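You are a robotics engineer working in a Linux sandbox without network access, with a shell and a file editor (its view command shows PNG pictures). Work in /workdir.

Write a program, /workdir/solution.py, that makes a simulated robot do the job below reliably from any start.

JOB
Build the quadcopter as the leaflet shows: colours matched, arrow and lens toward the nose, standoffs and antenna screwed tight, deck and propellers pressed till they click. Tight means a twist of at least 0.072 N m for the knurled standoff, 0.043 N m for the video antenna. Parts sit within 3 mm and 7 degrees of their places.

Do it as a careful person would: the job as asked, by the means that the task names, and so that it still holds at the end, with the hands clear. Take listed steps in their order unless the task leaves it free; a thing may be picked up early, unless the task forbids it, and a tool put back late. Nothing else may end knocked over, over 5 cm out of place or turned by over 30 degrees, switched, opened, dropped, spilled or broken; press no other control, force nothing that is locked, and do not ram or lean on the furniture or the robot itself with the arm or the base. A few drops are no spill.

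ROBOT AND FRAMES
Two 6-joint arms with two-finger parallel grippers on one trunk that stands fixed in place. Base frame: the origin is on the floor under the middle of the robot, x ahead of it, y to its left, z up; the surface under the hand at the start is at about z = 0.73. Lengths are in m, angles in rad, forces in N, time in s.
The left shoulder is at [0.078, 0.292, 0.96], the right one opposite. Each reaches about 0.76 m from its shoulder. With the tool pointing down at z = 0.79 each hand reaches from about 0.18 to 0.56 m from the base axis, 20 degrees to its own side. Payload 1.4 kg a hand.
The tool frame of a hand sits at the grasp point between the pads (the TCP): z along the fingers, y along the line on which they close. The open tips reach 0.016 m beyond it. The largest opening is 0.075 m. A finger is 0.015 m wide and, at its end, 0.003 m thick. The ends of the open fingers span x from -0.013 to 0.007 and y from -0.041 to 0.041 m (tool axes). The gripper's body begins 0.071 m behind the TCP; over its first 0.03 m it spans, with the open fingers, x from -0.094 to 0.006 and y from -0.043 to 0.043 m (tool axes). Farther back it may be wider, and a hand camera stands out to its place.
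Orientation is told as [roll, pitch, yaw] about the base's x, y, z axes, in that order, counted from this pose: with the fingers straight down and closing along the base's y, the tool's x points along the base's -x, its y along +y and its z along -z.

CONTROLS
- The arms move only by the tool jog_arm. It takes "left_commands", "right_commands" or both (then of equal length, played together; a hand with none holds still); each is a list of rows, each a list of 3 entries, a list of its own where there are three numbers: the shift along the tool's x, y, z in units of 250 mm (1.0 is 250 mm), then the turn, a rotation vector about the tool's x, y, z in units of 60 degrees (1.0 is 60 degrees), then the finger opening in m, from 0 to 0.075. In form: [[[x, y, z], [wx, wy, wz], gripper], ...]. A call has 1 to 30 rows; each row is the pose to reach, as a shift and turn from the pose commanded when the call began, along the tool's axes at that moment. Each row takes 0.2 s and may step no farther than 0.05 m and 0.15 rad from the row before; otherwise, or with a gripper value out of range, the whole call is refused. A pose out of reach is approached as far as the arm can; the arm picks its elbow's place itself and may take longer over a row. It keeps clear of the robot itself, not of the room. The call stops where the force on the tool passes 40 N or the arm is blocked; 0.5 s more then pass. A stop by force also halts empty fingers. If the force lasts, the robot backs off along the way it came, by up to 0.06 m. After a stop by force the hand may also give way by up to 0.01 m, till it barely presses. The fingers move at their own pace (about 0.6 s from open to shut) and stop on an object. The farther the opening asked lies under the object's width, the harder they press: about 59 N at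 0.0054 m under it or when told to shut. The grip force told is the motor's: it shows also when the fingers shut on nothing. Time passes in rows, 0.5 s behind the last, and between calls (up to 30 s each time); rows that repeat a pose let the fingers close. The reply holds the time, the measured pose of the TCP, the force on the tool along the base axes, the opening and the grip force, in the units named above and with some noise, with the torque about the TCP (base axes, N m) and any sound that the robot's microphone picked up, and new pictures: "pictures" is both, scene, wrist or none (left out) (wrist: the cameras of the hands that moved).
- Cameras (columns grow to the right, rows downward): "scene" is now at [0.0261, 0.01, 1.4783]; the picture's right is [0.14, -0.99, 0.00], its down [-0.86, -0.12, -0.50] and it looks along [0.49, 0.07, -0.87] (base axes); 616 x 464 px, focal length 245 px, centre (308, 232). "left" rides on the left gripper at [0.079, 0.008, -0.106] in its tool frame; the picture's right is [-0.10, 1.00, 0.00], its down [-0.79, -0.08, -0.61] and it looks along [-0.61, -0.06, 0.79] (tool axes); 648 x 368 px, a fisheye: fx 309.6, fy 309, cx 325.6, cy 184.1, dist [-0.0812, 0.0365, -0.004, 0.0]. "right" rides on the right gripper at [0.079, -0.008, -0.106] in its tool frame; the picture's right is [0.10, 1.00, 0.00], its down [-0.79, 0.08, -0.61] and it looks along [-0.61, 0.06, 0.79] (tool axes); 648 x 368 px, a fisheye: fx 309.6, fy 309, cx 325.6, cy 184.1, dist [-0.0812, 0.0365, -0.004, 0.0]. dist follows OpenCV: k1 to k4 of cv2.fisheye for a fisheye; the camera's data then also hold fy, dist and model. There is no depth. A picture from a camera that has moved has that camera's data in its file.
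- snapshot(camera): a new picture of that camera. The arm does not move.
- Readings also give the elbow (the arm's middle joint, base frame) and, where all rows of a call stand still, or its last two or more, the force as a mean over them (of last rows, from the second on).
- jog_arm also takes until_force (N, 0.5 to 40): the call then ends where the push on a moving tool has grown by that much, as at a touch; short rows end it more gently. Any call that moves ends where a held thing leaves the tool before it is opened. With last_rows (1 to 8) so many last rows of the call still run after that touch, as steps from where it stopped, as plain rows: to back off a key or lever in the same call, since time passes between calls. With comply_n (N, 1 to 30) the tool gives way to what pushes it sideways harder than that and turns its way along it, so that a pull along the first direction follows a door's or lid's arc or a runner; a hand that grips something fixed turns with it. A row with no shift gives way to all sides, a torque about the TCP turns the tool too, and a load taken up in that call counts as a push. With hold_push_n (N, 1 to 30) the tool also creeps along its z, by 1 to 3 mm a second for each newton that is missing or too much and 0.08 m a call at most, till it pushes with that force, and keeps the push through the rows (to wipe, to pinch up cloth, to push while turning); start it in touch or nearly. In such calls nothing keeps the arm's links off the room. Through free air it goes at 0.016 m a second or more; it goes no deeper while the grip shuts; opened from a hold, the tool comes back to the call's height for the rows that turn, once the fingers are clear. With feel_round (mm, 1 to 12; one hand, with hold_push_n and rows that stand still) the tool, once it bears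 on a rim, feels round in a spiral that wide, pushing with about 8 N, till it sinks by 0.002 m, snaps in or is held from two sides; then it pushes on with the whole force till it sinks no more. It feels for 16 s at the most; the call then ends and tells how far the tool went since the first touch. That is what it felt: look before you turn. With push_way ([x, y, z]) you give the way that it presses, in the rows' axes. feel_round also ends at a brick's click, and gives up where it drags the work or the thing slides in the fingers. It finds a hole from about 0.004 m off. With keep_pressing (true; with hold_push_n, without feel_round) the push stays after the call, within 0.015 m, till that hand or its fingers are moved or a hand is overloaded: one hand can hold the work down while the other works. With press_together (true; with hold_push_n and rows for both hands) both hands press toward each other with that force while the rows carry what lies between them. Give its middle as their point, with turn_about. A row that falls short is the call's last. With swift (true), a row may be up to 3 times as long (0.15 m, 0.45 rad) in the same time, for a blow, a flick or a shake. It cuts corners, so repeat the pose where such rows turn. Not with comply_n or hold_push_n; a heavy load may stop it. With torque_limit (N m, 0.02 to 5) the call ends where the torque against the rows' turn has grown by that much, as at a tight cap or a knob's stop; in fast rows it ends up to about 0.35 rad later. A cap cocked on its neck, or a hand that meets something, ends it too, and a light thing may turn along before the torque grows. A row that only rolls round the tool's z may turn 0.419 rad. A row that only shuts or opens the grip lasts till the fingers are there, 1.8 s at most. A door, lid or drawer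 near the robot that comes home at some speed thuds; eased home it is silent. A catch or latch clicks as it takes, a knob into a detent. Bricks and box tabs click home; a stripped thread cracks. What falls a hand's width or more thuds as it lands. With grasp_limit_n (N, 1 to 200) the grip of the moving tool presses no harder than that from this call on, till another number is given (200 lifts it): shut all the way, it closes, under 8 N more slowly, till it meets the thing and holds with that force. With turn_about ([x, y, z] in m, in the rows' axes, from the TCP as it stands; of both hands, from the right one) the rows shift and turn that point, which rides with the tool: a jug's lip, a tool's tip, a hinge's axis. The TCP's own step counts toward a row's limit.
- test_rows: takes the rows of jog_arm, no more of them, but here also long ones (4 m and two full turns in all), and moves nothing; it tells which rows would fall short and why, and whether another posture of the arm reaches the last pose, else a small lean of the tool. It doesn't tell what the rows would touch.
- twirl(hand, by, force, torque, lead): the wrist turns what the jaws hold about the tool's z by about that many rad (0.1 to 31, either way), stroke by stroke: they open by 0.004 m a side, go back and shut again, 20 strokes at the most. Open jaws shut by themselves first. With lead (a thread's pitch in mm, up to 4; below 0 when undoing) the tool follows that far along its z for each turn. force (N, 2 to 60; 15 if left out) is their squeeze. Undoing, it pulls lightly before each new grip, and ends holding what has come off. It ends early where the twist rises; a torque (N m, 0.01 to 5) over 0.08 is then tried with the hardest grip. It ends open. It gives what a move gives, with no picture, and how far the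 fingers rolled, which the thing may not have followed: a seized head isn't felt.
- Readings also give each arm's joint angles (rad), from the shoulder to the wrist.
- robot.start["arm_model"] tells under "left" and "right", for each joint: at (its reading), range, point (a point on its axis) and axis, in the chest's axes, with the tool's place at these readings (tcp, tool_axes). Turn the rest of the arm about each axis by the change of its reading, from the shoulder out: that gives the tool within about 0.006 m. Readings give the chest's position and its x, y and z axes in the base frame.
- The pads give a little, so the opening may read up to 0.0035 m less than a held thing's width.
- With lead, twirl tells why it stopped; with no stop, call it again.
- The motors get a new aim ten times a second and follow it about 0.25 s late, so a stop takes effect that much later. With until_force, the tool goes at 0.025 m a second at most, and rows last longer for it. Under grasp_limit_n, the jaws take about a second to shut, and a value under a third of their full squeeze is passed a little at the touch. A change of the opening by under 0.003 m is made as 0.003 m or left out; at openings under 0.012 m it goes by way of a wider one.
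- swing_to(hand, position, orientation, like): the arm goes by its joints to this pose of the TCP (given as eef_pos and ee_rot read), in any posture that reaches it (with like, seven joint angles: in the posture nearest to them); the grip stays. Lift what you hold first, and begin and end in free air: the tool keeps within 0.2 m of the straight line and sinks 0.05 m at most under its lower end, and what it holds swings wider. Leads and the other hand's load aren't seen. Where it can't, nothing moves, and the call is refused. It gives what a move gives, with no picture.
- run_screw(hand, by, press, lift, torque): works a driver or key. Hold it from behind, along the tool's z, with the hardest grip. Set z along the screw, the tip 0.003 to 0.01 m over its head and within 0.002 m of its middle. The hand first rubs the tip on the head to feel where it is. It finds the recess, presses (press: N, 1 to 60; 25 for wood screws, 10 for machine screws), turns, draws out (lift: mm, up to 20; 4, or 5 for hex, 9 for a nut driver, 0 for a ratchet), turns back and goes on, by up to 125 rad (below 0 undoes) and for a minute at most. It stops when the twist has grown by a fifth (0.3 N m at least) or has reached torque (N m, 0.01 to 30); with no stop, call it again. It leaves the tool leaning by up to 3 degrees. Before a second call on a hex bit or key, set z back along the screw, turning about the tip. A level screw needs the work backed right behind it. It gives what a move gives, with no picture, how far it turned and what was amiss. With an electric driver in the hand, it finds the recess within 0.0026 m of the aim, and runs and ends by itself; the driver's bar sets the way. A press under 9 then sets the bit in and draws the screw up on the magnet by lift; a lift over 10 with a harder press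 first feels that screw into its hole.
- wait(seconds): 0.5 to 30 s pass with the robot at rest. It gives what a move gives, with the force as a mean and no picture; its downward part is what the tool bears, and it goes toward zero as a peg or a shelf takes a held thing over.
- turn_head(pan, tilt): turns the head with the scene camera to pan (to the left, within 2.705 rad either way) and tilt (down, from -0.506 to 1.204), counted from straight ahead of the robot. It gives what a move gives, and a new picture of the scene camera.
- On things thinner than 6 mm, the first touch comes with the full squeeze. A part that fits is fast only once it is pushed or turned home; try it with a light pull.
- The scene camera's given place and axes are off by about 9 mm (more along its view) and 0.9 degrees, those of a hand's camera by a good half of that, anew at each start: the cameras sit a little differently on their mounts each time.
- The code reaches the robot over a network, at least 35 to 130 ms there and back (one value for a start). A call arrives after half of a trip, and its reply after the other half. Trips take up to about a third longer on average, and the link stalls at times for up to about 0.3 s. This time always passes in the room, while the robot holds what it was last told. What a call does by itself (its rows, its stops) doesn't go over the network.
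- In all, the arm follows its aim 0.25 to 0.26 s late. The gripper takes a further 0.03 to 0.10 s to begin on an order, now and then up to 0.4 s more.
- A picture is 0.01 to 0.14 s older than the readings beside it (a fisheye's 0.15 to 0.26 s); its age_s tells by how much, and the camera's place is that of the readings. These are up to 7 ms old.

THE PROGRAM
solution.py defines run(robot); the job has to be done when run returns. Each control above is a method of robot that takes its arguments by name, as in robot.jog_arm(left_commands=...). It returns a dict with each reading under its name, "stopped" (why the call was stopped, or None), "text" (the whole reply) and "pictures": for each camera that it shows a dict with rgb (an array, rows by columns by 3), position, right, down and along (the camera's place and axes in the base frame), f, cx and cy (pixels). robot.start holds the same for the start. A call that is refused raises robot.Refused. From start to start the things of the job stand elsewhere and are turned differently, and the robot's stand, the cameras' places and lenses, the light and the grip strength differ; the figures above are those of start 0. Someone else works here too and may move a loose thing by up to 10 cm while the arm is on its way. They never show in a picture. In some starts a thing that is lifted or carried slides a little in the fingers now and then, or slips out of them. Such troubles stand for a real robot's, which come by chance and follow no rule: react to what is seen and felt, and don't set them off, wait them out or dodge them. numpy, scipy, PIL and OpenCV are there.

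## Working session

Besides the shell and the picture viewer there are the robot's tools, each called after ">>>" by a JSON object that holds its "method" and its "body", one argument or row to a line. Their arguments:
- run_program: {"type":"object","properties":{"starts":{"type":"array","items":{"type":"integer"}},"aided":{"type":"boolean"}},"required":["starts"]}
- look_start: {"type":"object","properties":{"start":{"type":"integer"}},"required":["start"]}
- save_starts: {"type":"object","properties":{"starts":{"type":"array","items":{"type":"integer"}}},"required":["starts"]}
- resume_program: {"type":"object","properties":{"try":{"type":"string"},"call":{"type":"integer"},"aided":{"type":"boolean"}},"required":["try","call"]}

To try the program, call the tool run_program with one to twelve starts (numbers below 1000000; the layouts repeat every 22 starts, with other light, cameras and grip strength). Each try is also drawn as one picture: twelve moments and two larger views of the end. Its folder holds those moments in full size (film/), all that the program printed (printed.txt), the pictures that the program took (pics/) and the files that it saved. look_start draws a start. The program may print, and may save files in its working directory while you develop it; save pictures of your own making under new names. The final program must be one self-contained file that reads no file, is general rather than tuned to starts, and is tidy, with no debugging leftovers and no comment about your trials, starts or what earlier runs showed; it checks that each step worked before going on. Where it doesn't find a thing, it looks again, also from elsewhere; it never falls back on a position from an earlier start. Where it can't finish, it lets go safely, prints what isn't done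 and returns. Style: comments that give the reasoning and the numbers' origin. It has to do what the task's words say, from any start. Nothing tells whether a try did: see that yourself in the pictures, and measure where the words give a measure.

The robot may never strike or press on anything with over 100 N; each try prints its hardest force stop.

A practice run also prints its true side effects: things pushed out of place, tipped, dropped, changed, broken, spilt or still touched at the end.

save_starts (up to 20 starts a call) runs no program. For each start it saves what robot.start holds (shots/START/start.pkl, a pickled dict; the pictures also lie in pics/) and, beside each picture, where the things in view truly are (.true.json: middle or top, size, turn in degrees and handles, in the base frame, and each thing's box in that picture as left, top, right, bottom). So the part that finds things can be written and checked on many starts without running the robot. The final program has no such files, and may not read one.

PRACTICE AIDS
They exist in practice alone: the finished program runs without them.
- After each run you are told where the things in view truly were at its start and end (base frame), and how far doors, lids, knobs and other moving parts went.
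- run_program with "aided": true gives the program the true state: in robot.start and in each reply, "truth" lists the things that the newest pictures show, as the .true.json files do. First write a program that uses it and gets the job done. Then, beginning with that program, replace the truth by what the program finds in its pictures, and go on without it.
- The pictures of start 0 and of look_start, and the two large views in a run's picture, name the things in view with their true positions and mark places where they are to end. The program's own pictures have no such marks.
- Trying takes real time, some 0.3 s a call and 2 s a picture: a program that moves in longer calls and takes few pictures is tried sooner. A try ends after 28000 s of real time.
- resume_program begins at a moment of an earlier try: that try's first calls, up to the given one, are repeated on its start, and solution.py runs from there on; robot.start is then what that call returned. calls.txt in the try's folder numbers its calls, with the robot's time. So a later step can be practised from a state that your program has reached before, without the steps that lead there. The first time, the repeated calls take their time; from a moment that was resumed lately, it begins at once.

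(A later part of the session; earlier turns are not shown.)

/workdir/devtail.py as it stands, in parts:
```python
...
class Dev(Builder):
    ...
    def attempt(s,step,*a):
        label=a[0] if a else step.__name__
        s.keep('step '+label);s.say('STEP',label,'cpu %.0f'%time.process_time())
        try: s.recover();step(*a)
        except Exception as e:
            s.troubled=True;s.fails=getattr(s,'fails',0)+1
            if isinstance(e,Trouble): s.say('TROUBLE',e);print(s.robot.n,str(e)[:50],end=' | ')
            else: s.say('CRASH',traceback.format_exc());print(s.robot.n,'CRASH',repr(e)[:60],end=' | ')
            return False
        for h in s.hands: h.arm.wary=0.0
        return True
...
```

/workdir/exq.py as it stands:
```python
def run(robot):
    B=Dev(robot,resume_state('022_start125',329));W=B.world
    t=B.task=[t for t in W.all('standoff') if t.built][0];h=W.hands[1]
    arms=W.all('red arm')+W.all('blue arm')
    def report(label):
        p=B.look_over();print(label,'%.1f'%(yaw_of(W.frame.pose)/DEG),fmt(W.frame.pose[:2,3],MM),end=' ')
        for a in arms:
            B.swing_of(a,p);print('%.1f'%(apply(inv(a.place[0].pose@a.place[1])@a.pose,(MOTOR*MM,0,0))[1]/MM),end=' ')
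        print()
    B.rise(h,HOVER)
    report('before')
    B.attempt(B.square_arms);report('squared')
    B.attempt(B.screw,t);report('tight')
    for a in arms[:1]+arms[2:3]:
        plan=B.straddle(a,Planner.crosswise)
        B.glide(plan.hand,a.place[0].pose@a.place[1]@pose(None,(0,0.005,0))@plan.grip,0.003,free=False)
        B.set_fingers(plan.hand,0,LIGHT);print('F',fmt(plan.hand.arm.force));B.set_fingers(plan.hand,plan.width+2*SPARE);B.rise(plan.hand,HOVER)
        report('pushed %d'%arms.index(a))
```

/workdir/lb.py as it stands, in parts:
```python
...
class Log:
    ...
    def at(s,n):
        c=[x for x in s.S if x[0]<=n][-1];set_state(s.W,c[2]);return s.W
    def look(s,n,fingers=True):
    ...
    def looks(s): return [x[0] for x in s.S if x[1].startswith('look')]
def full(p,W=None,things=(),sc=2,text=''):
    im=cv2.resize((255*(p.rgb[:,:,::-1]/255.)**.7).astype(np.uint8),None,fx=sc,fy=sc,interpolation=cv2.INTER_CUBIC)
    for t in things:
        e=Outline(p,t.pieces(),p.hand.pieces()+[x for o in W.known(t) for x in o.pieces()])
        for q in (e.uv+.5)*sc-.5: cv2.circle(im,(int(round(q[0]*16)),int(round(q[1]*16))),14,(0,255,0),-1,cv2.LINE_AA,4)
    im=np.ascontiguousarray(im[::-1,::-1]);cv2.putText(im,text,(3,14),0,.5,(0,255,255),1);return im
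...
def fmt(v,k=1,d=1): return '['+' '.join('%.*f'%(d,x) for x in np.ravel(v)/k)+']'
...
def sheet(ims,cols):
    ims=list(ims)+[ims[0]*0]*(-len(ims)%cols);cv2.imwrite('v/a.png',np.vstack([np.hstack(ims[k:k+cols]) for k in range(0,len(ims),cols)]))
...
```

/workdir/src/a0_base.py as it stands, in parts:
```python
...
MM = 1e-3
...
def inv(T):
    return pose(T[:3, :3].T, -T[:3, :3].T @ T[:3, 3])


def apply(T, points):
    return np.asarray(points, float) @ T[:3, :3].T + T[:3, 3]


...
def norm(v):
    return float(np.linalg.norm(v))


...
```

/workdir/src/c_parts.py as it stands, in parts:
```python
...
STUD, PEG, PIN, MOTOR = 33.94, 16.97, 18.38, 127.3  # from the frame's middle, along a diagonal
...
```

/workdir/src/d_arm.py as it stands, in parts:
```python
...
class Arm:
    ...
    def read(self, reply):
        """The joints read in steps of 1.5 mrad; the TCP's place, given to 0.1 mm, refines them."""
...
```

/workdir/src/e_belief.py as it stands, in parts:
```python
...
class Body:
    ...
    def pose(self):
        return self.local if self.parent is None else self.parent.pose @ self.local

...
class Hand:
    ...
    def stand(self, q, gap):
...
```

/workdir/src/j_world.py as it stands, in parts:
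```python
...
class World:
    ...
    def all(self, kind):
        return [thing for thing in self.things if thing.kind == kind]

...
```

```bash
cd /workdir; ./lq 023_125 0 2000 150 | head -70; sed -i "s/label=a\[0\] if a else step.__name__/label=a[0] if a and isinstance(a[0],str) else step.__name__/" devtail.py; ./mk exq.py
```

```text
339 fit frame q0.70 n640 [0.6 0.2 0.0][-0.0 0.1 0.2]
339 fit frame q0.67 n532 [0.4 0.9 0.2][-0.1 -0.0 -0.0]
339 fit frame q0.69 n477 [0.3 -1.0 -0.0][0.1 0.1 0.0]
339 fit red arm q0.71 n146 [-1.1 -0.9 0.3][-0.9 -0.0 -3.2]
339 fit red arm q0.79 n117 [0.5 0.2 -0.0][0.0 0.0 0.2]
339 swing red arm 5.1 1
339 fit red arm q0.74 n162 [0.6 0.9 -0.1][-0.6 0.0 -2.1]
339 fit red arm q0.70 n142 [-0.3 0.2 -0.0][-0.0 -0.0 -0.1]
339 swing red arm 3.8 2
339 fit blue arm q0.76 n146 [-0.6 -0.3 -0.2][0.4 0.0 -1.9]
339 fit blue arm q0.78 n174 [0.3 -0.6 -0.1][0.1 0.1 -0.0]
339 fit blue arm q0.78 n104 [0.7 0.4 0.0][-0.0 0.1 -0.1]
339 swing blue arm 3.3 2
339 fit blue arm q0.77 n145 [1.6 0.2 0.3][1.0 0.1 -3.3]
339 fit blue arm q0.77 n140 [0.0 -0.0 0.0][0.0 0.0 0.1]
339 fit blue arm q0.79 n133 [0.4 -0.0 0.2][0.0 0.1 0.2]
339 swing blue arm 5.3 3
339 STEP square_arms cpu 4
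345 fit frame q0.71 n655 [0.6 -1.1 -0.0][0.1 0.1 0.1]
345 fit frame q0.67 n544 [-0.2 0.5 0.1][-0.1 -0.1 0.0]
345 fit frame q0.69 n479 [0.3 -0.1 0.0][0.0 0.1 0.0]
345 fit red arm q0.70 n147 [-1.0 -1.0 0.2][-0.6 -0.0 -2.5]
345 fit red arm q0.79 n118 [0.3 0.3 0.0][-0.1 0.0 -0.1]
345 swing red arm 4.5 2
348 fit red arm q0.60 n236 [-0.1 -0.1 -0.2][0.0 0.0 0.0]
350 descended 1 [0.4 -0.1 -0.5] F [-0.3 0.6 1.2]
354 fit red arm q0.71 n143 [0.6 -0.4 -0.1][-0.7 -0.1 -2.3]
354 fit red arm q0.76 n150 [0.2 -0.8 -0.1][0.1 0.0 0.1]
354 swing red arm 3.8 2
357 fit red arm q0.62 n238 [0.4 -0.2 0.1][0.1 0.1 0.0]
359 descended 1 [0.1 0.4 0.3] F [0.3 0.2 1.2]
363 fit blue arm q0.74 n146 [-0.9 0.1 -0.3][0.4 0.0 -1.9]
363 fit blue arm q0.77 n178 [0.1 -0.1 -0.0][0.0 -0.0 -0.0]
363 swing blue arm 3.3 2
366 fit blue arm q0.74 n233 [0.9 -0.6 0.4][0.1 0.1 0.1]
368 descended 1 [0.2 0.5 -0.2] F [0.5 1.6 0.2]
372 fit blue arm q0.77 n144 [1.3 0.6 0.3][0.9 0.0 -3.0]
372 fit blue arm q0.78 n139 [-0.0 -0.6 -0.0][0.2 0.0 0.4]
372 fit blue arm q0.78 n140 [0.1 0.5 0.0][-0.1 0.0 -0.2]
372 swing blue arm 5.0 3
377 fit blue arm q0.72 n215 [-0.5 0.2 -0.3][-0.0 -0.0 -0.0]
380 descended 1 [-0.5 -0.3 -0.1] F [-0.5 -0.6 1.3]
393 fit frame q0.70 n652 [0.6 0.1 0.1][-0.0 0.1 0.1]
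393 fit frame q0.66 n543 [0.1 0.1 0.2][-0.0 -0.0 0.0]
393 fit frame q0.70 n484 [0.1 -0.5 -0.1][0.1 0.1 0.0]
393 fit red arm q0.70 n149 [-0.5 -0.4 0.1][-0.4 -0.0 -1.4]
393 fit red arm q0.78 n129 [0.2 0.3 -0.0][0.0 -0.0 0.2]
393 fit red arm q0.78 n108 [-0.2 -0.7 -0.1][0.1 -0.0 -0.1]
393 swing red arm 2.2 2
393 fit red arm q0.71 n145 [0.0 -0.1 -0.0][-0.0 -0.0 -0.2]
393 fit red arm q0.76 n140 [0.1 0.4 0.1][-0.1 0.0 -0.1]
393 swing red arm 0.6 2
393 fit blue arm q0.75 n147 [-0.7 -0.0 -0.2][0.2 0.0 -1.1]
393 fit blue arm q0.77 n173 [0.2 -0.3 -0.0][0.1 0.1 0.1]
393 swing blue arm 1.7 2
393 fit blue arm q0.79 n143 [0.8 0.2 0.1][0.5 0.0 -1.5]
393 fit blue arm q0.79 n138 [0.5 0.1 0.2][0.0 0.1 0.2]
393 fit blue arm q0.77 n142 [0.1 -0.1 0.0][0.0 0.0 0.1]
393 swing blue arm 2.2 3
```

>>> {"method": "resume_program", "body": {
  "try": "022_start125",
  "call": 329
}}

```text
start 125: the program ran to its end; ended at 874 s after 129 calls; force stops 0; side effects: none; picture: runs/024_start125/film.png
truly, at the start (base frame, m): quadcopter frame middle [0.522, -0.003, 0.745], turned 81.0 degrees; red motor arm middle [0.319, -0.091, 0.748], turned 149.0 degrees; blue motor arm middle [0.495, 0.204, 0.754], turned 90.0 degrees; red motor arm middle [0.323, 0.231, 0.748], turned 42.0 degrees; blue motor arm middle [0.667, 0.206, 0.748], turned 3.0 degrees; arm clamp plate middle [0.377, -0.338, 0.752], turned 103.0 degrees; green power board middle [0.39, -0.355, 0.734], turned -90.0 degrees; flight controller middle [0.587, -0.173, 0.736], turned 116.0 degrees; nose camera middle [0.298, -0.205, 0.741], turned 58.0 degrees; radio receiver middle [0.657, -0.386, 0.739], turned -136.0 degrees; small flight battery middle [0.555, -0.401, 0.743], turned -27.0 degrees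; red propeller middle [0.36, 0.331, 0.739], turned 16.0 degrees; blue propeller middle [0.377, 0.424, 0.739], turned 18.0 degrees; red propeller middle [0.525, 0.299, 0.739], turned -1.0 degrees; blue propeller middle [0.564, 0.36, 0.739], turned 15.0 degrees; knurled standoff middle [0.292, -0.505, 0.736], turned -82.0 degrees
truly, at the end (base frame, m): quadcopter frame middle [0.381, 0.013, 0.746], turned 178.0 degrees; red motor arm middle [0.325, -0.044, 0.754], turned -136.0 degrees; blue motor arm middle [0.433, -0.047, 0.754], turned -46.0 degrees; red motor arm middle [0.435, 0.062, 0.754], turned 46.0 degrees; blue motor arm middle [0.327, 0.063, 0.754], turned 135.0 degrees; arm clamp plate middle [0.38, 0.008, 0.764], turned 178.0 degrees; green power board middle [0.39, -0.355, 0.734], turned -90.0 degrees; flight controller middle [0.587, -0.173, 0.736], turned 116.0 degrees; nose camera middle [0.298, -0.205, 0.741], turned 58.0 degrees; radio receiver middle [0.657, -0.386, 0.739], turned -136.0 degrees; small flight battery middle [0.555, -0.401, 0.743], turned -27.0 degrees; red propeller middle [0.36, 0.331, 0.739], turned 16.0 degrees; blue propeller middle [0.377, 0.424, 0.739], turned 18.0 degrees; red propeller middle [0.525, 0.299, 0.739], turned -1.0 degrees; blue propeller middle [0.564, 0.36, 0.739], turned 15.0 degrees; knurled standoff middle [0.292, -0.505, 0.736], turned -82.0 degrees
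truly, parts that move: front right motor bell turns from 0 (shut) to 360 (open) degrees: 0 at the start, 0 to 0 on the way, 0 at the end
before 177.9 [379.4 8.0] 4.9 3.7 3.2 5.3 
squared 178.0 [379.2 8.1] 2.9 -0.0 2.8 0.6 
tight 178.4 [380.0 7.9] 3.6 0.1 2.3 0.7 
F [0.2 -0.2 -0.4]
pushed 0 178.4 [379.9 7.8] 4.0 0.1 2.2 0.7 
F [0.3 0.2 -0.5]
pushed 2 178.4 [379.9 7.9] 4.0 0.3 3.2 1.0
```

```bash
cd /workdir; cat > e1.py <<'E'
exec(open('lb.py').read())
for r in ('023_125','024_125'):
  L=Log(r)
  log=open('runs/%s/log.txt'%L.run).read().split('\n')
  for l in log:
    if 'descended' in l:
        n=int(l.split()[0]);W=L.at(n)
        h=W.hands['right_commands' in L.C[n][1]]
        for k in range(n,n+4):
            c=L.C[k];h.arm.read(c[2]);h.stand(h.arm.q,h.arm.gap)
            if k==n:
                a=min(W.all('red arm')+W.all('blue arm'),key=lambda a:norm(apply(a.pose,(MOTOR*MM,0,.03))-h.pose[:3,3]));S=a.place[0].pose@a.place[1]
                print(r,n,h.name,a.kind,'believed motor',fmt(apply(inv(S)@a.pose,(MOTOR*MM,0,0))[:2]-(MOTOR*MM,0),MM),'closing dir',fmt((inv(S)@h.pose)[:3,1],1,2),'z',fmt((inv(S)@h.pose)[:3,2],1,2))
            y=apply(inv(h.pose)@S,(MOTOR*MM,0,.031))
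            print('   ',k,c[0],len(c[1].get(h.name+'_commands',[])),'nominal motor in tool',fmt(y,MM),'gap %.1f'%(h.gap/MM),'F',fmt(h.arm.force),'sq',h.arm.squeeze)
E
./py e1.py
```

```text
023_125 350 left red arm believed motor [-0.1 4.5] closing dir [0.05 -1.00 0.00] z [0.13 0.01 -0.99]
    350 jog_arm 6 nominal motor in tool [-1.6 4.1 9.0] gap 43.1 F [-0.3 0.6 1.2] sq 0.0
    351 jog_arm 5 nominal motor in tool [-2.1 0.8 9.0] gap 43.1 F [0.0 0.8 0.6] sq 0.1
    352 jog_arm 1 nominal motor in tool [-1.7 1.0 9.0] gap 26.9 F [-1.4 1.0 0.5] sq 9.7
    353 jog_arm 1 nominal motor in tool [-2.6 0.1 9.6] gap 33.9 F [-1.5 0.9 0.2] sq 0.1
023_125 359 left red arm believed motor [-0.1 3.8] closing dir [0.04 -1.00 -0.00] z [0.13 0.01 -0.99]
    359 jog_arm 6 nominal motor in tool [-1.4 3.6 9.8] gap 43.1 F [0.3 0.2 1.2] sq 0.0
    360 jog_arm 5 nominal motor in tool [-0.9 0.1 9.2] gap 43.1 F [1.4 -1.4 0.4] sq 0.0
    361 jog_arm 1 nominal motor in tool [-0.7 -0.2 9.1] gap 27.2 F [-0.1 0.1 0.1] sq 8.8
    362 jog_arm 1 nominal motor in tool [-0.8 -0.2 9.1] gap 34.2 F [0.5 -1.2 -0.0] sq 0.2
023_125 368 left blue arm believed motor [-0.0 3.3] closing dir [0.04 -1.00 -0.00] z [0.13 0.01 -0.99]
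    368 jog_arm 6 nominal motor in tool [-2.4 3.1 8.9] gap 43.1 F [0.5 1.6 0.2] sq 0.1
    369 jog_arm 5 nominal motor in tool [-0.4 -0.3 10.7] gap 43.1 F [-1.0 0.3 -0.5] sq 0.1
    370 jog_arm 1 nominal motor in tool [0.5 -0.4 10.7] gap 26.9 F [-0.5 -0.2 0.1] sq 9.1
    371 jog_arm 1 nominal motor in tool [0.8 -1.0 10.6] gap 34.7 F [0.1 -0.7 -0.4] sq 0.0
023_125 380 right blue arm believed motor [-0.1 5.0] closing dir [0.05 -1.00 0.00] z [0.13 0.00 -0.99]
    380 jog_arm 6 nominal motor in tool [-0.8 4.2 9.4] gap 43.1 F [-0.5 -0.6 1.3] sq 0.0
    381 jog_arm 6 nominal motor in tool [-1.9 -0.7 9.4] gap 43.1 F [2.4 2.0 -1.5] sq 0.1
    382 jog_arm 1 nominal motor in tool [-1.6 0.6 10.0] gap 27.2 F [1.6 1.1 -0.5] sq 9.1
    383 jog_arm 1 nominal motor in tool [-1.6 0.1 9.7] gap 34.2 F [2.0 1.7 -0.7] sq 0.0
024_125 350 left red arm believed motor [-0.1 4.5] closing dir [0.05 -1.00 0.00] z [0.13 0.00 -0.99]
    350 jog_arm 6 nominal motor in tool [-1.4 4.6 8.5] gap 43.1 F [-0.4 0.3 0.7] sq 0.0
    351 jog_arm 6 nominal motor in tool [-0.8 1.6 9.3] gap 43.1 F [-1.0 0.2 1.0] sq 0.1
    352 jog_arm 1 nominal motor in tool [-1.2 1.8 8.8] gap 26.9 F [-0.1 0.3 0.5] sq 9.3
    353 jog_arm 1 nominal motor in tool [-1.1 1.3 8.7] gap 33.9 F [-0.1 0.0 0.5] sq 0.1
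024_125 359 left red arm believed motor [-0.1 3.5] closing dir [0.03 -1.00 -0.00] z [0.13 0.00 -0.99]
    359 jog_arm 6 nominal motor in tool [-2.5 3.5 8.7] gap 43.1 F [0.2 0.0 0.4] sq 0.1
    360 jog_arm 4 nominal motor in tool [-1.6 -0.5 8.0] gap 43.1 F [-0.2 -0.4 -0.2] sq 0.1
    361 jog_arm 1 nominal motor in tool [-2.1 -0.7 8.2] gap 26.9 F [0.5 -0.8 -0.5] sq 8.6
    362 jog_arm 1 nominal motor in tool [-2.6 -0.5 8.9] gap 33.9 F [0.9 -1.1 -1.1] sq 0.1
024_125 368 left blue arm believed motor [-0.0 3.0] closing dir [0.03 -1.00 0.00] z [0.13 0.00 -0.99]
    368 jog_arm 6 nominal motor in tool [-2.4 4.1 9.7] gap 43.1 F [-1.0 -0.7 0.9] sq 0.0
    369 jog_arm 4 nominal motor in tool [-1.6 1.7 9.5] gap 43.1 F [-0.6 1.2 0.4] sq 0.1
    370 jog_arm 1 nominal motor in tool [-1.7 1.1 9.4] gap 26.9 F [-1.1 0.2 1.1] sq 10.5
    371 jog_arm 1 nominal motor in tool [-1.7 1.0 9.3] gap 33.9 F [-0.8 0.4 0.4] sq 0.1
024_125 379 right blue arm believed motor [-0.1 4.9] closing dir [0.05 -1.00 0.00] z [0.13 0.00 -0.99]
    379 jog_arm 6 nominal motor in tool [-0.8 4.0 9.6] gap 43.1 F [0.3 0.8 0.6] sq 0.1
    380 jog_arm 6 nominal motor in tool [-1.5 -1.3 9.3] gap 43.1 F [0.4 1.0 -0.4] sq 0.0
    381 jog_arm 1 nominal motor in tool [-1.8 -0.1 11.0] gap 26.9 F [0.9 0.6 -0.4] sq 8.7
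    382 jog_arm 1 nominal motor in tool [-2.0 -2.4 11.2] gap 33.9 F [-0.5 -0.3 -0.6] sq 0.0
024_125 433 left red arm believed motor [-0.0 3.5] closing dir [0.04 -1.00 -0.00] z [0.13 0.01 -0.99]
    433 jog_arm 6 nominal motor in tool [-0.5 4.8 8.8] gap 43.1 F [0.1 -0.4 1.9] sq 0.1
    434 jog_arm 4 nominal motor in tool [-1.6 5.7 8.1] gap 43.1 F [2.2 -1.4 -0.6] sq 0.1
    435 jog_arm 1 nominal motor in tool [-1.4 4.5 8.0] gap 27.2 F [0.2 -0.2 -0.4] sq 10.4
    436 jog_arm 1 nominal motor in tool [-1.4 4.4 8.0] gap 34.2 F [0.4 -0.7 -1.1] sq 0.2
024_125 448 left blue arm believed motor [0.0 2.3] closing dir [0.02 -1.00 -0.00] z [0.14 0.00 -0.99]
    448 jog_arm 6 nominal motor in tool [-4.0 1.9 7.4] gap 43.1 F [0.1 -0.3 0.8] sq 0.0
    449 jog_arm 3 nominal motor in tool [-1.7 4.9 8.4] gap 43.1 F [1.1 0.1 -0.9] sq 0.1
    450 jog_arm 1 nominal motor in tool [-0.8 3.9 9.4] gap 26.9 F [0.3 0.2 -0.5] sq 9.4
    451 jog_arm 1 nominal motor in tool [-0.8 3.9 9.5] gap 35.0 F [-0.0 0.0 -1.1] sq 0.3
```

```bash
cd /workdir && ./lq 022_127 800 835 130; echo; ./lq 022_127 930 979 130
```

```text
800 SOUND snap
800 at [0.2 0.8 0.2] F [-2.3 1.7 2.2]
800 lowered True
801 leant 4 F [-0.2 0.8 7.4] moved [-0.6 0.2 -0.8]
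804 STEP battery cpu 103
804 plan battery [516 -398 744] right lean 45 cost 5.1 to 1 [394 71 787] pad [5.5 0.0 23.7] w 60
808 fit battery q0.89 n230 [-0.2 0.1 1.1][0.1 0.1 0.0]
810 descended 1 [-2.4 -1.2 -0.7] F [-1.5 -0.2 0.6]
811 gripped, gap 59.2 of 60.0
816 fit battery q0.69 n219 SHIFT [1.7 0.2 1.6][-0.6 4.5 -0.1]
816 fit deck q0.40 n363 [0.0 0.0 0.0][0.0 0.0 0.0]
816 fit deck q0.40 n368 [0.0 0.0 0.0][0.0 0.0 0.0]
816 fit frame q0.42 n1270 [0.0 0.0 0.0][0.0 0.0 0.0]
816 fit frame q0.42 n1269 [0.0 0.0 0.0][0.0 0.0 0.0]
816 TROUBLE the frame isn't where it was
816 STEP battery cpu 109
819 fit battery q0.63 n215 [-0.4 -0.1 0.7][-0.1 -0.4 -0.2]
822 descended 1 [1.5 1.5 1.6] F [-0.4 -0.7 0.6]
827 fit battery q0.69 n236 [0.1 -2.3 0.3][0.4 -0.4 0.2]
827 look_at [389 72 746]
835 sits False [-31.3 -110.0 -56.9][0.2 -0.0 10.7]
835 missing []
835 plan battery [364 -38 744] left lean 0 cost 1.8 to 1 [395 72 787] pad [-2.8 0.0 21.5] w 60

930 SOUND snap
930 leant 19 F [0.0 0.0 18.9] moved [0.5 0.1 -2.0]
931 leant 4 F [0.5 0.5 3.2] moved [-1.0 -0.4 2.2]
934 STEP blue propeller cpu 137
934 plan blue propeller [531 503 739] left lean 7 cost 3.9 to 0 [501 141 769] pad [0.0 0.0 9.3] w 13
937 fit blue propeller q0.91 n176 [-1.0 -1.3 -0.4][-0.0 0.2 -0.1]
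940 descended 1 [-1.1 -2.1 -1.4] F [0.5 0.4 0.8]
941 gripped, gap 13.2 of 13.1
945 fit blue propeller q0.68 n177 [1.4 0.1 -0.4][0.5 0.4 0.0]
945 fit blue arm q0.21 n119 [0.0 0.0 0.0][0.0 0.0 0.0]
945 fit blue arm q0.20 n123 [0.0 0.0 0.0][0.0 0.0 0.0]
945 fit frame q0.15 n127 [0.0 0.0 0.0][0.0 0.0 0.0]
945 fit frame q0.31 n59 [0.0 0.0 0.0][0.0 0.0 0.0]
945 TROUBLE the frame isn't where it was
945 STEP blue propeller cpu 139
949 fit blue propeller q0.69 n199 [-0.0 -0.0 -0.2][0.3 -0.0 -0.0]
951 descended 1 [0.4 -2.2 2.2] F [0.2 0.0 2.9]
956 fit blue propeller q0.88 n181 [-1.3 0.4 -0.4][0.0 0.4 0.0]
956 look_at [390 72 745]
962 sits False [-200.7 -201.3 -39.4][-0.9 0.1 24.5]
962 missing []
962 plan blue propeller [321 -51 739] left lean 7 cost 4.1 to 0 [522 150 769] pad [0.0 0.0 10.8] w 13
964 fit blue propeller q0.87 n169 [1.3 -0.6 -0.1][0.1 0.1 0.1]
966 descended 1 [-0.7 1.2 -2.2] F [-0.9 1.0 0.4]
967 gripped, gap 12.8 of 13.1
971 fit blue propeller q0.75 n148 [1.8 -0.3 0.2][1.8 -0.5 2.5]
971 fit blue arm q0.72 n214 [0.6 -1.5 0.1][0.4 -0.1 -0.3]
971 off seat [-0.4 0.1 30.5][-1.2 -0.2 -2.8]
973 at [-0.1 -0.4 3.4] F [-0.1 0.5 -0.5]
974 at [0.5 0.2 2.3] F [0.4 -0.4 4.2]
974 lowered True
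975 SOUND snap
975 leant 11 F [-2.3 1.1 10.5] moved [-1.0 -0.7 -4.0]
976 leant 4 F [-0.1 1.2 4.6] moved [0.5 0.6 1.2]
979 STEP confirm cpu 148
```

```bash
cd /workdir && ./lq 022_125 419 482 130 | grep -v "fit standoff q0.[0-3]"; echo; ./lq 022_135 135 185 130;  echo; ./lq 022_129 812 870 130
```

```text
419 fit frame q0.63 n609 [0.6 0.1 -0.2][-0.0 0.1 -0.0]
419 frame at [379.5 7.5 730.1] 178.7
419 fit standoff q0.40 n51 [0.0 0.0 0.0][0.0 0.0 0.0]
419 fit standoff q0.40 n51 [0.0 0.0 0.0][0.0 0.0 0.0]
419 TROUBLE the standoff isn't where it was
419 STEP standoff cpu 62
419 look_at [354 -14 774]
429 sits False [3.5 21.4 -12.0][-31.0 -115.0 -121.3]
429 missing []
429 plan standoff [359 5 760] left lean 51 cost 13.5 to None [470 220 730] pad [-3.3 -3.3 24.4] w 12
433 fit standoff q0.58 n65 [1.0 -2.4 0.0][0.6 -0.2 -0.6]
436 descended 1 [-2.9 1.5 0.1] F [0.3 0.3 1.2]
437 gripped, gap 10.4 of 12.0
441 fit standoff q0.76 n62 [-0.2 -0.7 -0.7][1.1 1.5 0.3]
443 descended 1 [-0.2 0.7 2.6] F [-1.7 -0.2 2.6]
448 fit standoff q0.81 n49 [-1.2 0.4 -0.9][-0.1 0.0 0.2]
448 plan standoff [469 222 748] left lean 0 cost 2.7 to 6 [356 -16 754] pad [0.0 1.5 30.3] w 12
451 fit standoff q0.71 n57 [1.5 -0.8 0.3][0.0 0.1 -0.3]
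453 descended 1 [-0.2 0.2 0.1] F [-0.4 1.1 0.6]
454 gripped, gap 10.4 of 12.0
458 fit standoff q0.58 n57 [0.2 0.3 0.1][-0.8 0.3 -0.6]
458 fit frame q0.64 n750 SHIFT [1.9 11.8 0.3][0.1 -0.2 -3.2]
458 off seat [8.4 -7.7 31.8][-0.1 0.7 -2.5]
460 at [-1.0 0.7 6.5] F [0.8 -0.6 5.3]
463 at [1.8 0.0 6.1] F [-1.5 2.2 3.3]
465 fit standoff q0.57 n57 [0.0 0.1 0.0][-0.2 0.0 -0.6]
465 fit frame q0.68 n734 [-0.6 -0.1 -0.1][0.1 -0.0 -0.1]
465 off seat [-0.2 1.6 12.4][0.5 0.6 0.7]
467 at [-0.6 0.6 6.4] F [-0.4 1.0 4.1]
470 at [0.7 -0.3 6.6] F [0.1 0.1 3.1]
473 at [-0.7 -0.6 3.3] F [0.0 0.4 0.2]
474 at [-0.1 0.3 2.1] F [-0.8 0.8 3.9]
474 lowered True
479 fit frame q0.68 n714 [-0.1 -0.0 0.1][-0.1 -0.0 -0.1]
479 frame at [371.1 14.0 730.2] -178.0
479 fit standoff q0.64 n57 [-0.1 -0.1 -0.0][-0.3 0.9 0.7]
479 sits True [0.3 0.4 2.3][-0.5 1.0 -0.5]
479 fit standoff q0.63 n56 [0.5 0.2 0.0][0.1 -0.3 0.2]
481 fit frame q0.68 n739 [-0.2 0.3 0.2][-0.0 -0.0 -0.0]
481 frame at [370.9 14.1 730.2] -178.0

135 leant 9 F [1.8 -2.1 8.9] moved [-0.2 1.6 -2.7]
136 at [-0.6 -1.8 4.5] F [-3.4 2.7 0.9]
136 lowered False
139 at [1.3 -1.0 12.7] F [0.1 0.2 0.5]
140 at [0.5 -2.7 4.2] F [3.5 -2.0 3.0]
141 at [-0.0 -4.0 3.7] F [2.5 -2.6 4.5]
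142 leant 9 F [0.6 -2.5 7.9] moved [-0.6 1.1 -3.6]
143 at [-1.4 -2.3 3.1] F [-3.1 2.8 -0.4]
143 lowered False
145 fit red arm q0.31 n469 [0.0 0.0 0.0][0.0 0.0 0.0]
145 fit red arm q0.33 n476 [0.0 0.0 0.0][0.0 0.0 0.0]
145 fit red arm q0.25 n403 [0.0 0.0 0.0][0.0 0.0 0.0]
145 fit red arm q0.51 n465 [-0.1 -4.8 7.4][-3.8 -2.0 -1.6]
145 fit red arm q0.21 n324 [0.0 0.0 0.0][0.0 0.0 0.0]
145 fit red arm q0.31 n453 [0.0 0.0 0.0][0.0 0.0 0.0]
145 fit red arm q0.20 n309 [0.0 0.0 0.0][0.0 0.0 0.0]
145 fit red arm q0.24 n477 [0.0 0.0 0.0][0.0 0.0 0.0]
145 fit frame q0.75 n537 [-0.3 0.1 -0.1][-0.0 0.0 -0.0]
145 off seat [-3.9 -0.7 22.2][0.4 1.4 0.3]
147 at [-0.4 -0.3 11.9] F [-0.9 0.8 0.2]
148 at [-1.1 -0.9 3.4] F [2.1 -0.6 0.9]
149 at [-1.8 -3.5 1.1] F [1.0 0.1 3.3]
149 lowered True
154 fit frame q0.79 n240 [0.3 0.0 -0.1][0.1 0.0 0.1]
154 frame at [367.4 -52.4 730.1] -90.0
154 fit red arm q0.54 n372 SHIFT [3.1 -3.2 -2.0][-1.1 0.9 -2.0]
154 fit red arm q0.55 n369 SHIFT [3.2 -3.2 -2.1][-1.2 0.8 -2.0]
154 sits False [-2.5 2.6 0.7][0.2 0.2 2.6]
154 TROUBLE the red arm doesn't sit right
154 STEP red arm cpu 37
155 plan red arm [419 -104 754] right lean 15 cost 3.2 to 0 [367 -52 730] pad [62.8 0.0 21.3] w 16
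160 fit red arm q0.75 n257 SHIFT [1.8 -11.4 0.4][1.6 0.3 -5.2]
160 plan red arm [415 -105 754] right lean 15 cost 3.4 to 0 [367 -52 730] pad [62.8 0.0 20.6] w 16
162 fit red arm q0.78 n299 [0.0 -0.2 -0.0][-0.1 0.0 -0.2]
164 descended 1 [0.2 -0.7 -1.4] F [-0.2 -0.2 0.9]
165 gripped, gap 15.0 of 15.9
169 fit red arm q0.74 n168 [-1.1 -0.6 -0.1][-0.4 -0.4 -0.6]
169 fit frame q0.81 n541 [0.1 1.4 -0.1][-0.1 -0.1 0.1]
169 off seat [-0.6 -2.4 36.5][-0.1 -0.4 0.4]
172 at [-1.5 0.7 9.9] F [-0.2 -0.5 0.0]
173 at [-0.8 0.7 0.5] F [-1.3 -0.4 3.2]
173 lowered True
178 fit frame q0.79 n553 [0.1 -0.1 0.0][-0.0 -0.1 -0.0]
178 frame at [367.4 -52.1 730.1] -90.0
178 fit red arm q0.77 n247 [-0.3 -0.4 -1.0][0.0 0.6 0.0]
178 sits True [-0.6 -0.5 0.2][0.6 0.5 -0.2]
178 fit red arm q0.75 n251 [-0.0 -0.1 0.0][-0.2 0.0 0.4]
178 STEP blue arm cpu 40
178 plan blue arm [688 307 748] left lean 32 cost 7.5 to 0 [367 -52 730] pad [127.3 0.0 30.3] w 27
182 fit blue arm q0.83 n311 [1.1 -0.5 0.1][0.0 0.3 -0.1]
185 descended 1 [-0.6 -3.0 0.2] F [-0.9 0.6 0.0]

815 fit antenna q0.52 n116 [0.0 0.0 0.0][0.0 0.0 0.0]
815 fit antenna q0.52 n116 [-0.6 -0.2 -1.4][0.1 0.7 -0.1]
815 fit antenna q0.39 n99 [0.0 0.0 0.0][0.0 0.0 0.0]
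815 fit antenna q0.42 n126 [0.0 0.0 0.0][0.0 0.0 0.0]
815 fit antenna q0.17 n65 [0.0 0.0 0.0][0.0 0.0 0.0]
815 fit antenna q0.31 n135 [0.0 0.0 0.0][0.0 0.0 0.0]
815 fit antenna q0.17 n47 [0.0 0.0 0.0][0.0 0.0 0.0]
815 fit antenna q0.27 n153 [0.0 0.0 0.0][0.0 0.0 0.0]
818 descended 1 [-1.1 -0.0 0.8] F [0.6 0.6 6.1]
823 fit antenna q0.21 n84 [0.0 0.0 0.0][0.0 0.0 0.0]
823 fit antenna q0.21 n86 [0.0 0.0 0.0][0.0 0.0 0.0]
823 TROUBLE the antenna isn't where it was
823 STEP antenna cpu 103
823 look_at [299 -20 766]
831 missing []
831 plan antenna [275 -77 767] left lean 11 cost 3.0 to 0 [422 188 749] pad [-0.4 -1.4 64.0] w 15
836 fit antenna q0.34 n71 [0.0 0.0 0.0][0.0 0.0 0.0]
836 fit antenna q0.35 n68 [0.0 0.0 0.0][0.0 0.0 0.0]
836 TROUBLE the antenna isn't where it was
836 STEP antenna cpu 106
836 look_at [275 -77 767]
846 missing []
846 plan antenna [282 -60 737] right lean 2 cost 19.9 to None [356 16 736] pad [-2.3 2.3 64.0] w 15
848 fit antenna q0.82 n91 [0.4 -0.0 0.2][-0.0 0.1 0.1]
850 descended 1 [-0.7 1.3 0.8] F [0.1 0.4 0.3]
851 gripped, gap 14.7 of 15.0
854 fit antenna q0.64 n107 [0.1 -0.2 0.2][-0.1 0.7 0.1]
856 descended 1 [-1.3 0.5 1.6] F [-1.8 -1.7 1.4]
861 fit antenna q0.72 n91 [-0.8 0.4 -0.1][-0.1 0.2 0.2]
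861 plan antenna [329 -9 737] left lean 28 cost 12.3 to None [380 0 730] pad [-2.3 2.3 62.1] w 15
865 fit antenna q0.68 n102 [0.5 -0.2 0.1][-0.0 0.0 0.0]
868 descended 1 [0.8 -0.3 0.1] F [-1.3 0.9 0.6]
869 gripped, gap 14.7 of 15.0
```

```bash
cd /workdir && ./lq 022_127 905 934 130 | tail -22; cat > e1.py <<'E'
exec(open('lb.py').read())
L=Log('022_127')
for k in range(929,946):
    c=L.C[k];x=c[2];h='left'
    if c[0]!='snapshot': print(k,c[0],[kk for kk in c[1] if 'comm' in kk],len(c[1].get(h+'_commands',[])),x['clock'],x[h+'_eef_pos'],x[h+'_ee_rot'],x[h+'_ft_force'],x[h+'_finger_gap'],x.get('heard'),x['right_eef_pos'])
ims=[]
for n in L.looks():
    if 915<n<973:
        W,h,p=L.look(n);ims.append(cv2.resize(full(p,W,[W.frame]+W.all('blue arm'),2,str(n)),None,fx=.45,fy=.45,interpolation=cv2.INTER_AREA))
sheet(ims[:9],3)
E
./py e1.py
```

```text
908 leant 19 F [-1.3 -0.5 19.0] moved [0.3 0.3 -1.6]
909 leant 4 F [-0.8 0.1 4.3] moved [0.0 0.7 1.4]
912 STEP blue propeller cpu 136
912 plan blue propeller [318 433 739] left lean 8 cost 3.5 to 3 [289 2 771] pad [-0.0 -0.0 9.3] w 13
914 fit blue propeller q0.90 n163 [-0.4 -0.1 -0.1][0.1 0.0 -0.0]
916 descended 1 [-1.1 -1.7 -1.4] F [-0.4 0.4 1.3]
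917 gripped, gap 12.8 of 13.1
921 fit blue propeller q0.75 n156 [-0.0 0.0 -0.1][-0.9 -1.4 3.4]
921 fit blue arm q0.70 n144 SHIFT [2.3 -0.7 0.3][-0.0 -0.1 0.9]
921 off seat [2.3 -2.0 29.1][0.7 -1.1 -2.7]
923 at [-0.7 0.9 5.7] F [0.0 0.7 2.8]
924 at [-0.7 0.4 5.3] F [0.1 1.0 5.0]
924 lowered False
927 at [0.7 0.1 4.7] F [-0.2 1.3 1.1]
928 at [1.0 -0.1 0.0] F [-0.1 -0.2 2.8]
928 lowered True
929 leant 11 F [-0.5 0.6 11.7] moved [0.8 0.9 -2.4]
930 SOUND snap
930 leant 19 F [0.0 0.0 18.9] moved [0.5 0.1 -2.0]
931 leant 4 F [0.5 0.5 3.2] moved [-1.0 -0.4 2.2]
934 STEP blue propeller cpu 137
934 plan blue propeller [531 503 739] left lean 7 cost 3.9 to 0 [501 141 769] pad [0.0 0.0 9.3] w 13
929 jog_arm ['left_commands'] 5 1844.2 [0.2793, 0.0006, 0.7892] [-0.011, 0.187, 0.227] [-0.5, 0.6, 11.7] 0.0128 None [0.3391, -0.326, 0.9853]
930 jog_arm ['left_commands'] 5 1845.8 [0.2798, 0.0007, 0.7871] [-0.007, 0.185, 0.227] [0.0, 0.0, 18.9] 0.0128 snap [0.3392, -0.3262, 0.9855]
931 jog_arm ['left_commands'] 5 1847.4 [0.2788, 0.0003, 0.7894] [-0.011, 0.192, 0.225] [0.5, 0.5, 3.2] 0.0128 None [0.3392, -0.3262, 0.9855]
932 jog_arm ['left_commands'] 2 1848.5 [0.2781, -0.0001, 0.79] [-0.012, 0.197, 0.225] [-1.7, 0.9, -1.5] 0.0128 None [0.3392, -0.3261, 0.9855]
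933 jog_arm ['left_commands'] 1 1849.8 [0.279, -0.0004, 0.7902] [-0.016, 0.195, 0.225] [-0.1, 0.5, -0.3] 0.0176 None [0.3392, -0.3262, 0.9855]
934 jog_arm ['left_commands'] 4 1851.3 [0.2791, 0.0018, 0.8341] [-0.012, 0.197, 0.23] [0.3, -0.1, -1.9] 0.0176 None [0.3392, -0.3261, 0.9855]
935 jog_arm ['left_commands'] 25 1857.6 [0.5227, 0.4995, 0.7956] [0.03, -0.125, 1.302] [-3.6, -1.3, 0.2] 0.0288 None [0.3392, -0.3261, 0.9855]
936 wait [] 0 1858.7 [0.5227, 0.4995, 0.7956] [0.03, -0.127, 1.302] [-3.5, -1.5, 0.1] 0.0288 None [0.3392, -0.3261, 0.9855]
938 jog_arm ['left_commands'] 3 1860.2 [0.5235, 0.4983, 0.7626] [0.023, -0.122, 1.3] [-2.5, -1.2, 0.2] 0.0288 None [0.3392, -0.3262, 0.9855]
939 jog_arm ['left_commands'] 3 1861.4 [0.5269, 0.4998, 0.7691] [0.019, -0.127, 1.3] [-2.4, -1.4, 0.3] 0.0288 None [0.3392, -0.3262, 0.9855]
940 jog_arm ['left_commands'] 6 1863.3 [0.5238, 0.4973, 0.7481] [0.019, -0.127, 1.298] [0.5, 0.4, 0.8] 0.0288 None [0.3392, -0.3262, 0.9855]
941 jog_arm ['left_commands'] 1 1864.3 [0.5235, 0.4973, 0.7474] [0.026, -0.124, 1.299] [0.1, -0.2, 1.6] 0.0132 None [0.3392, -0.3262, 0.9855]
942 jog_arm ['left_commands'] 4 1865.8 [0.5222, 0.4953, 0.7923] [0.028, -0.12, 1.297] [-1.2, -0.8, -1.7] 0.0132 None [0.3392, -0.3261, 0.9855]
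943 jog_arm ['left_commands'] 17 1870.0 [0.4912, 0.1357, 0.8154] [0.021, -0.119, 0.567] [-3.8, 1.1, 0.0] 0.0132 None [0.3391, -0.3262, 0.9856]
944 wait [] 0 1871.2 [0.4913, 0.1356, 0.8154] [0.021, -0.119, 0.567] [-2.7, 1.2, -0.5] 0.0132 None [0.3391, -0.3262, 0.9856]
```

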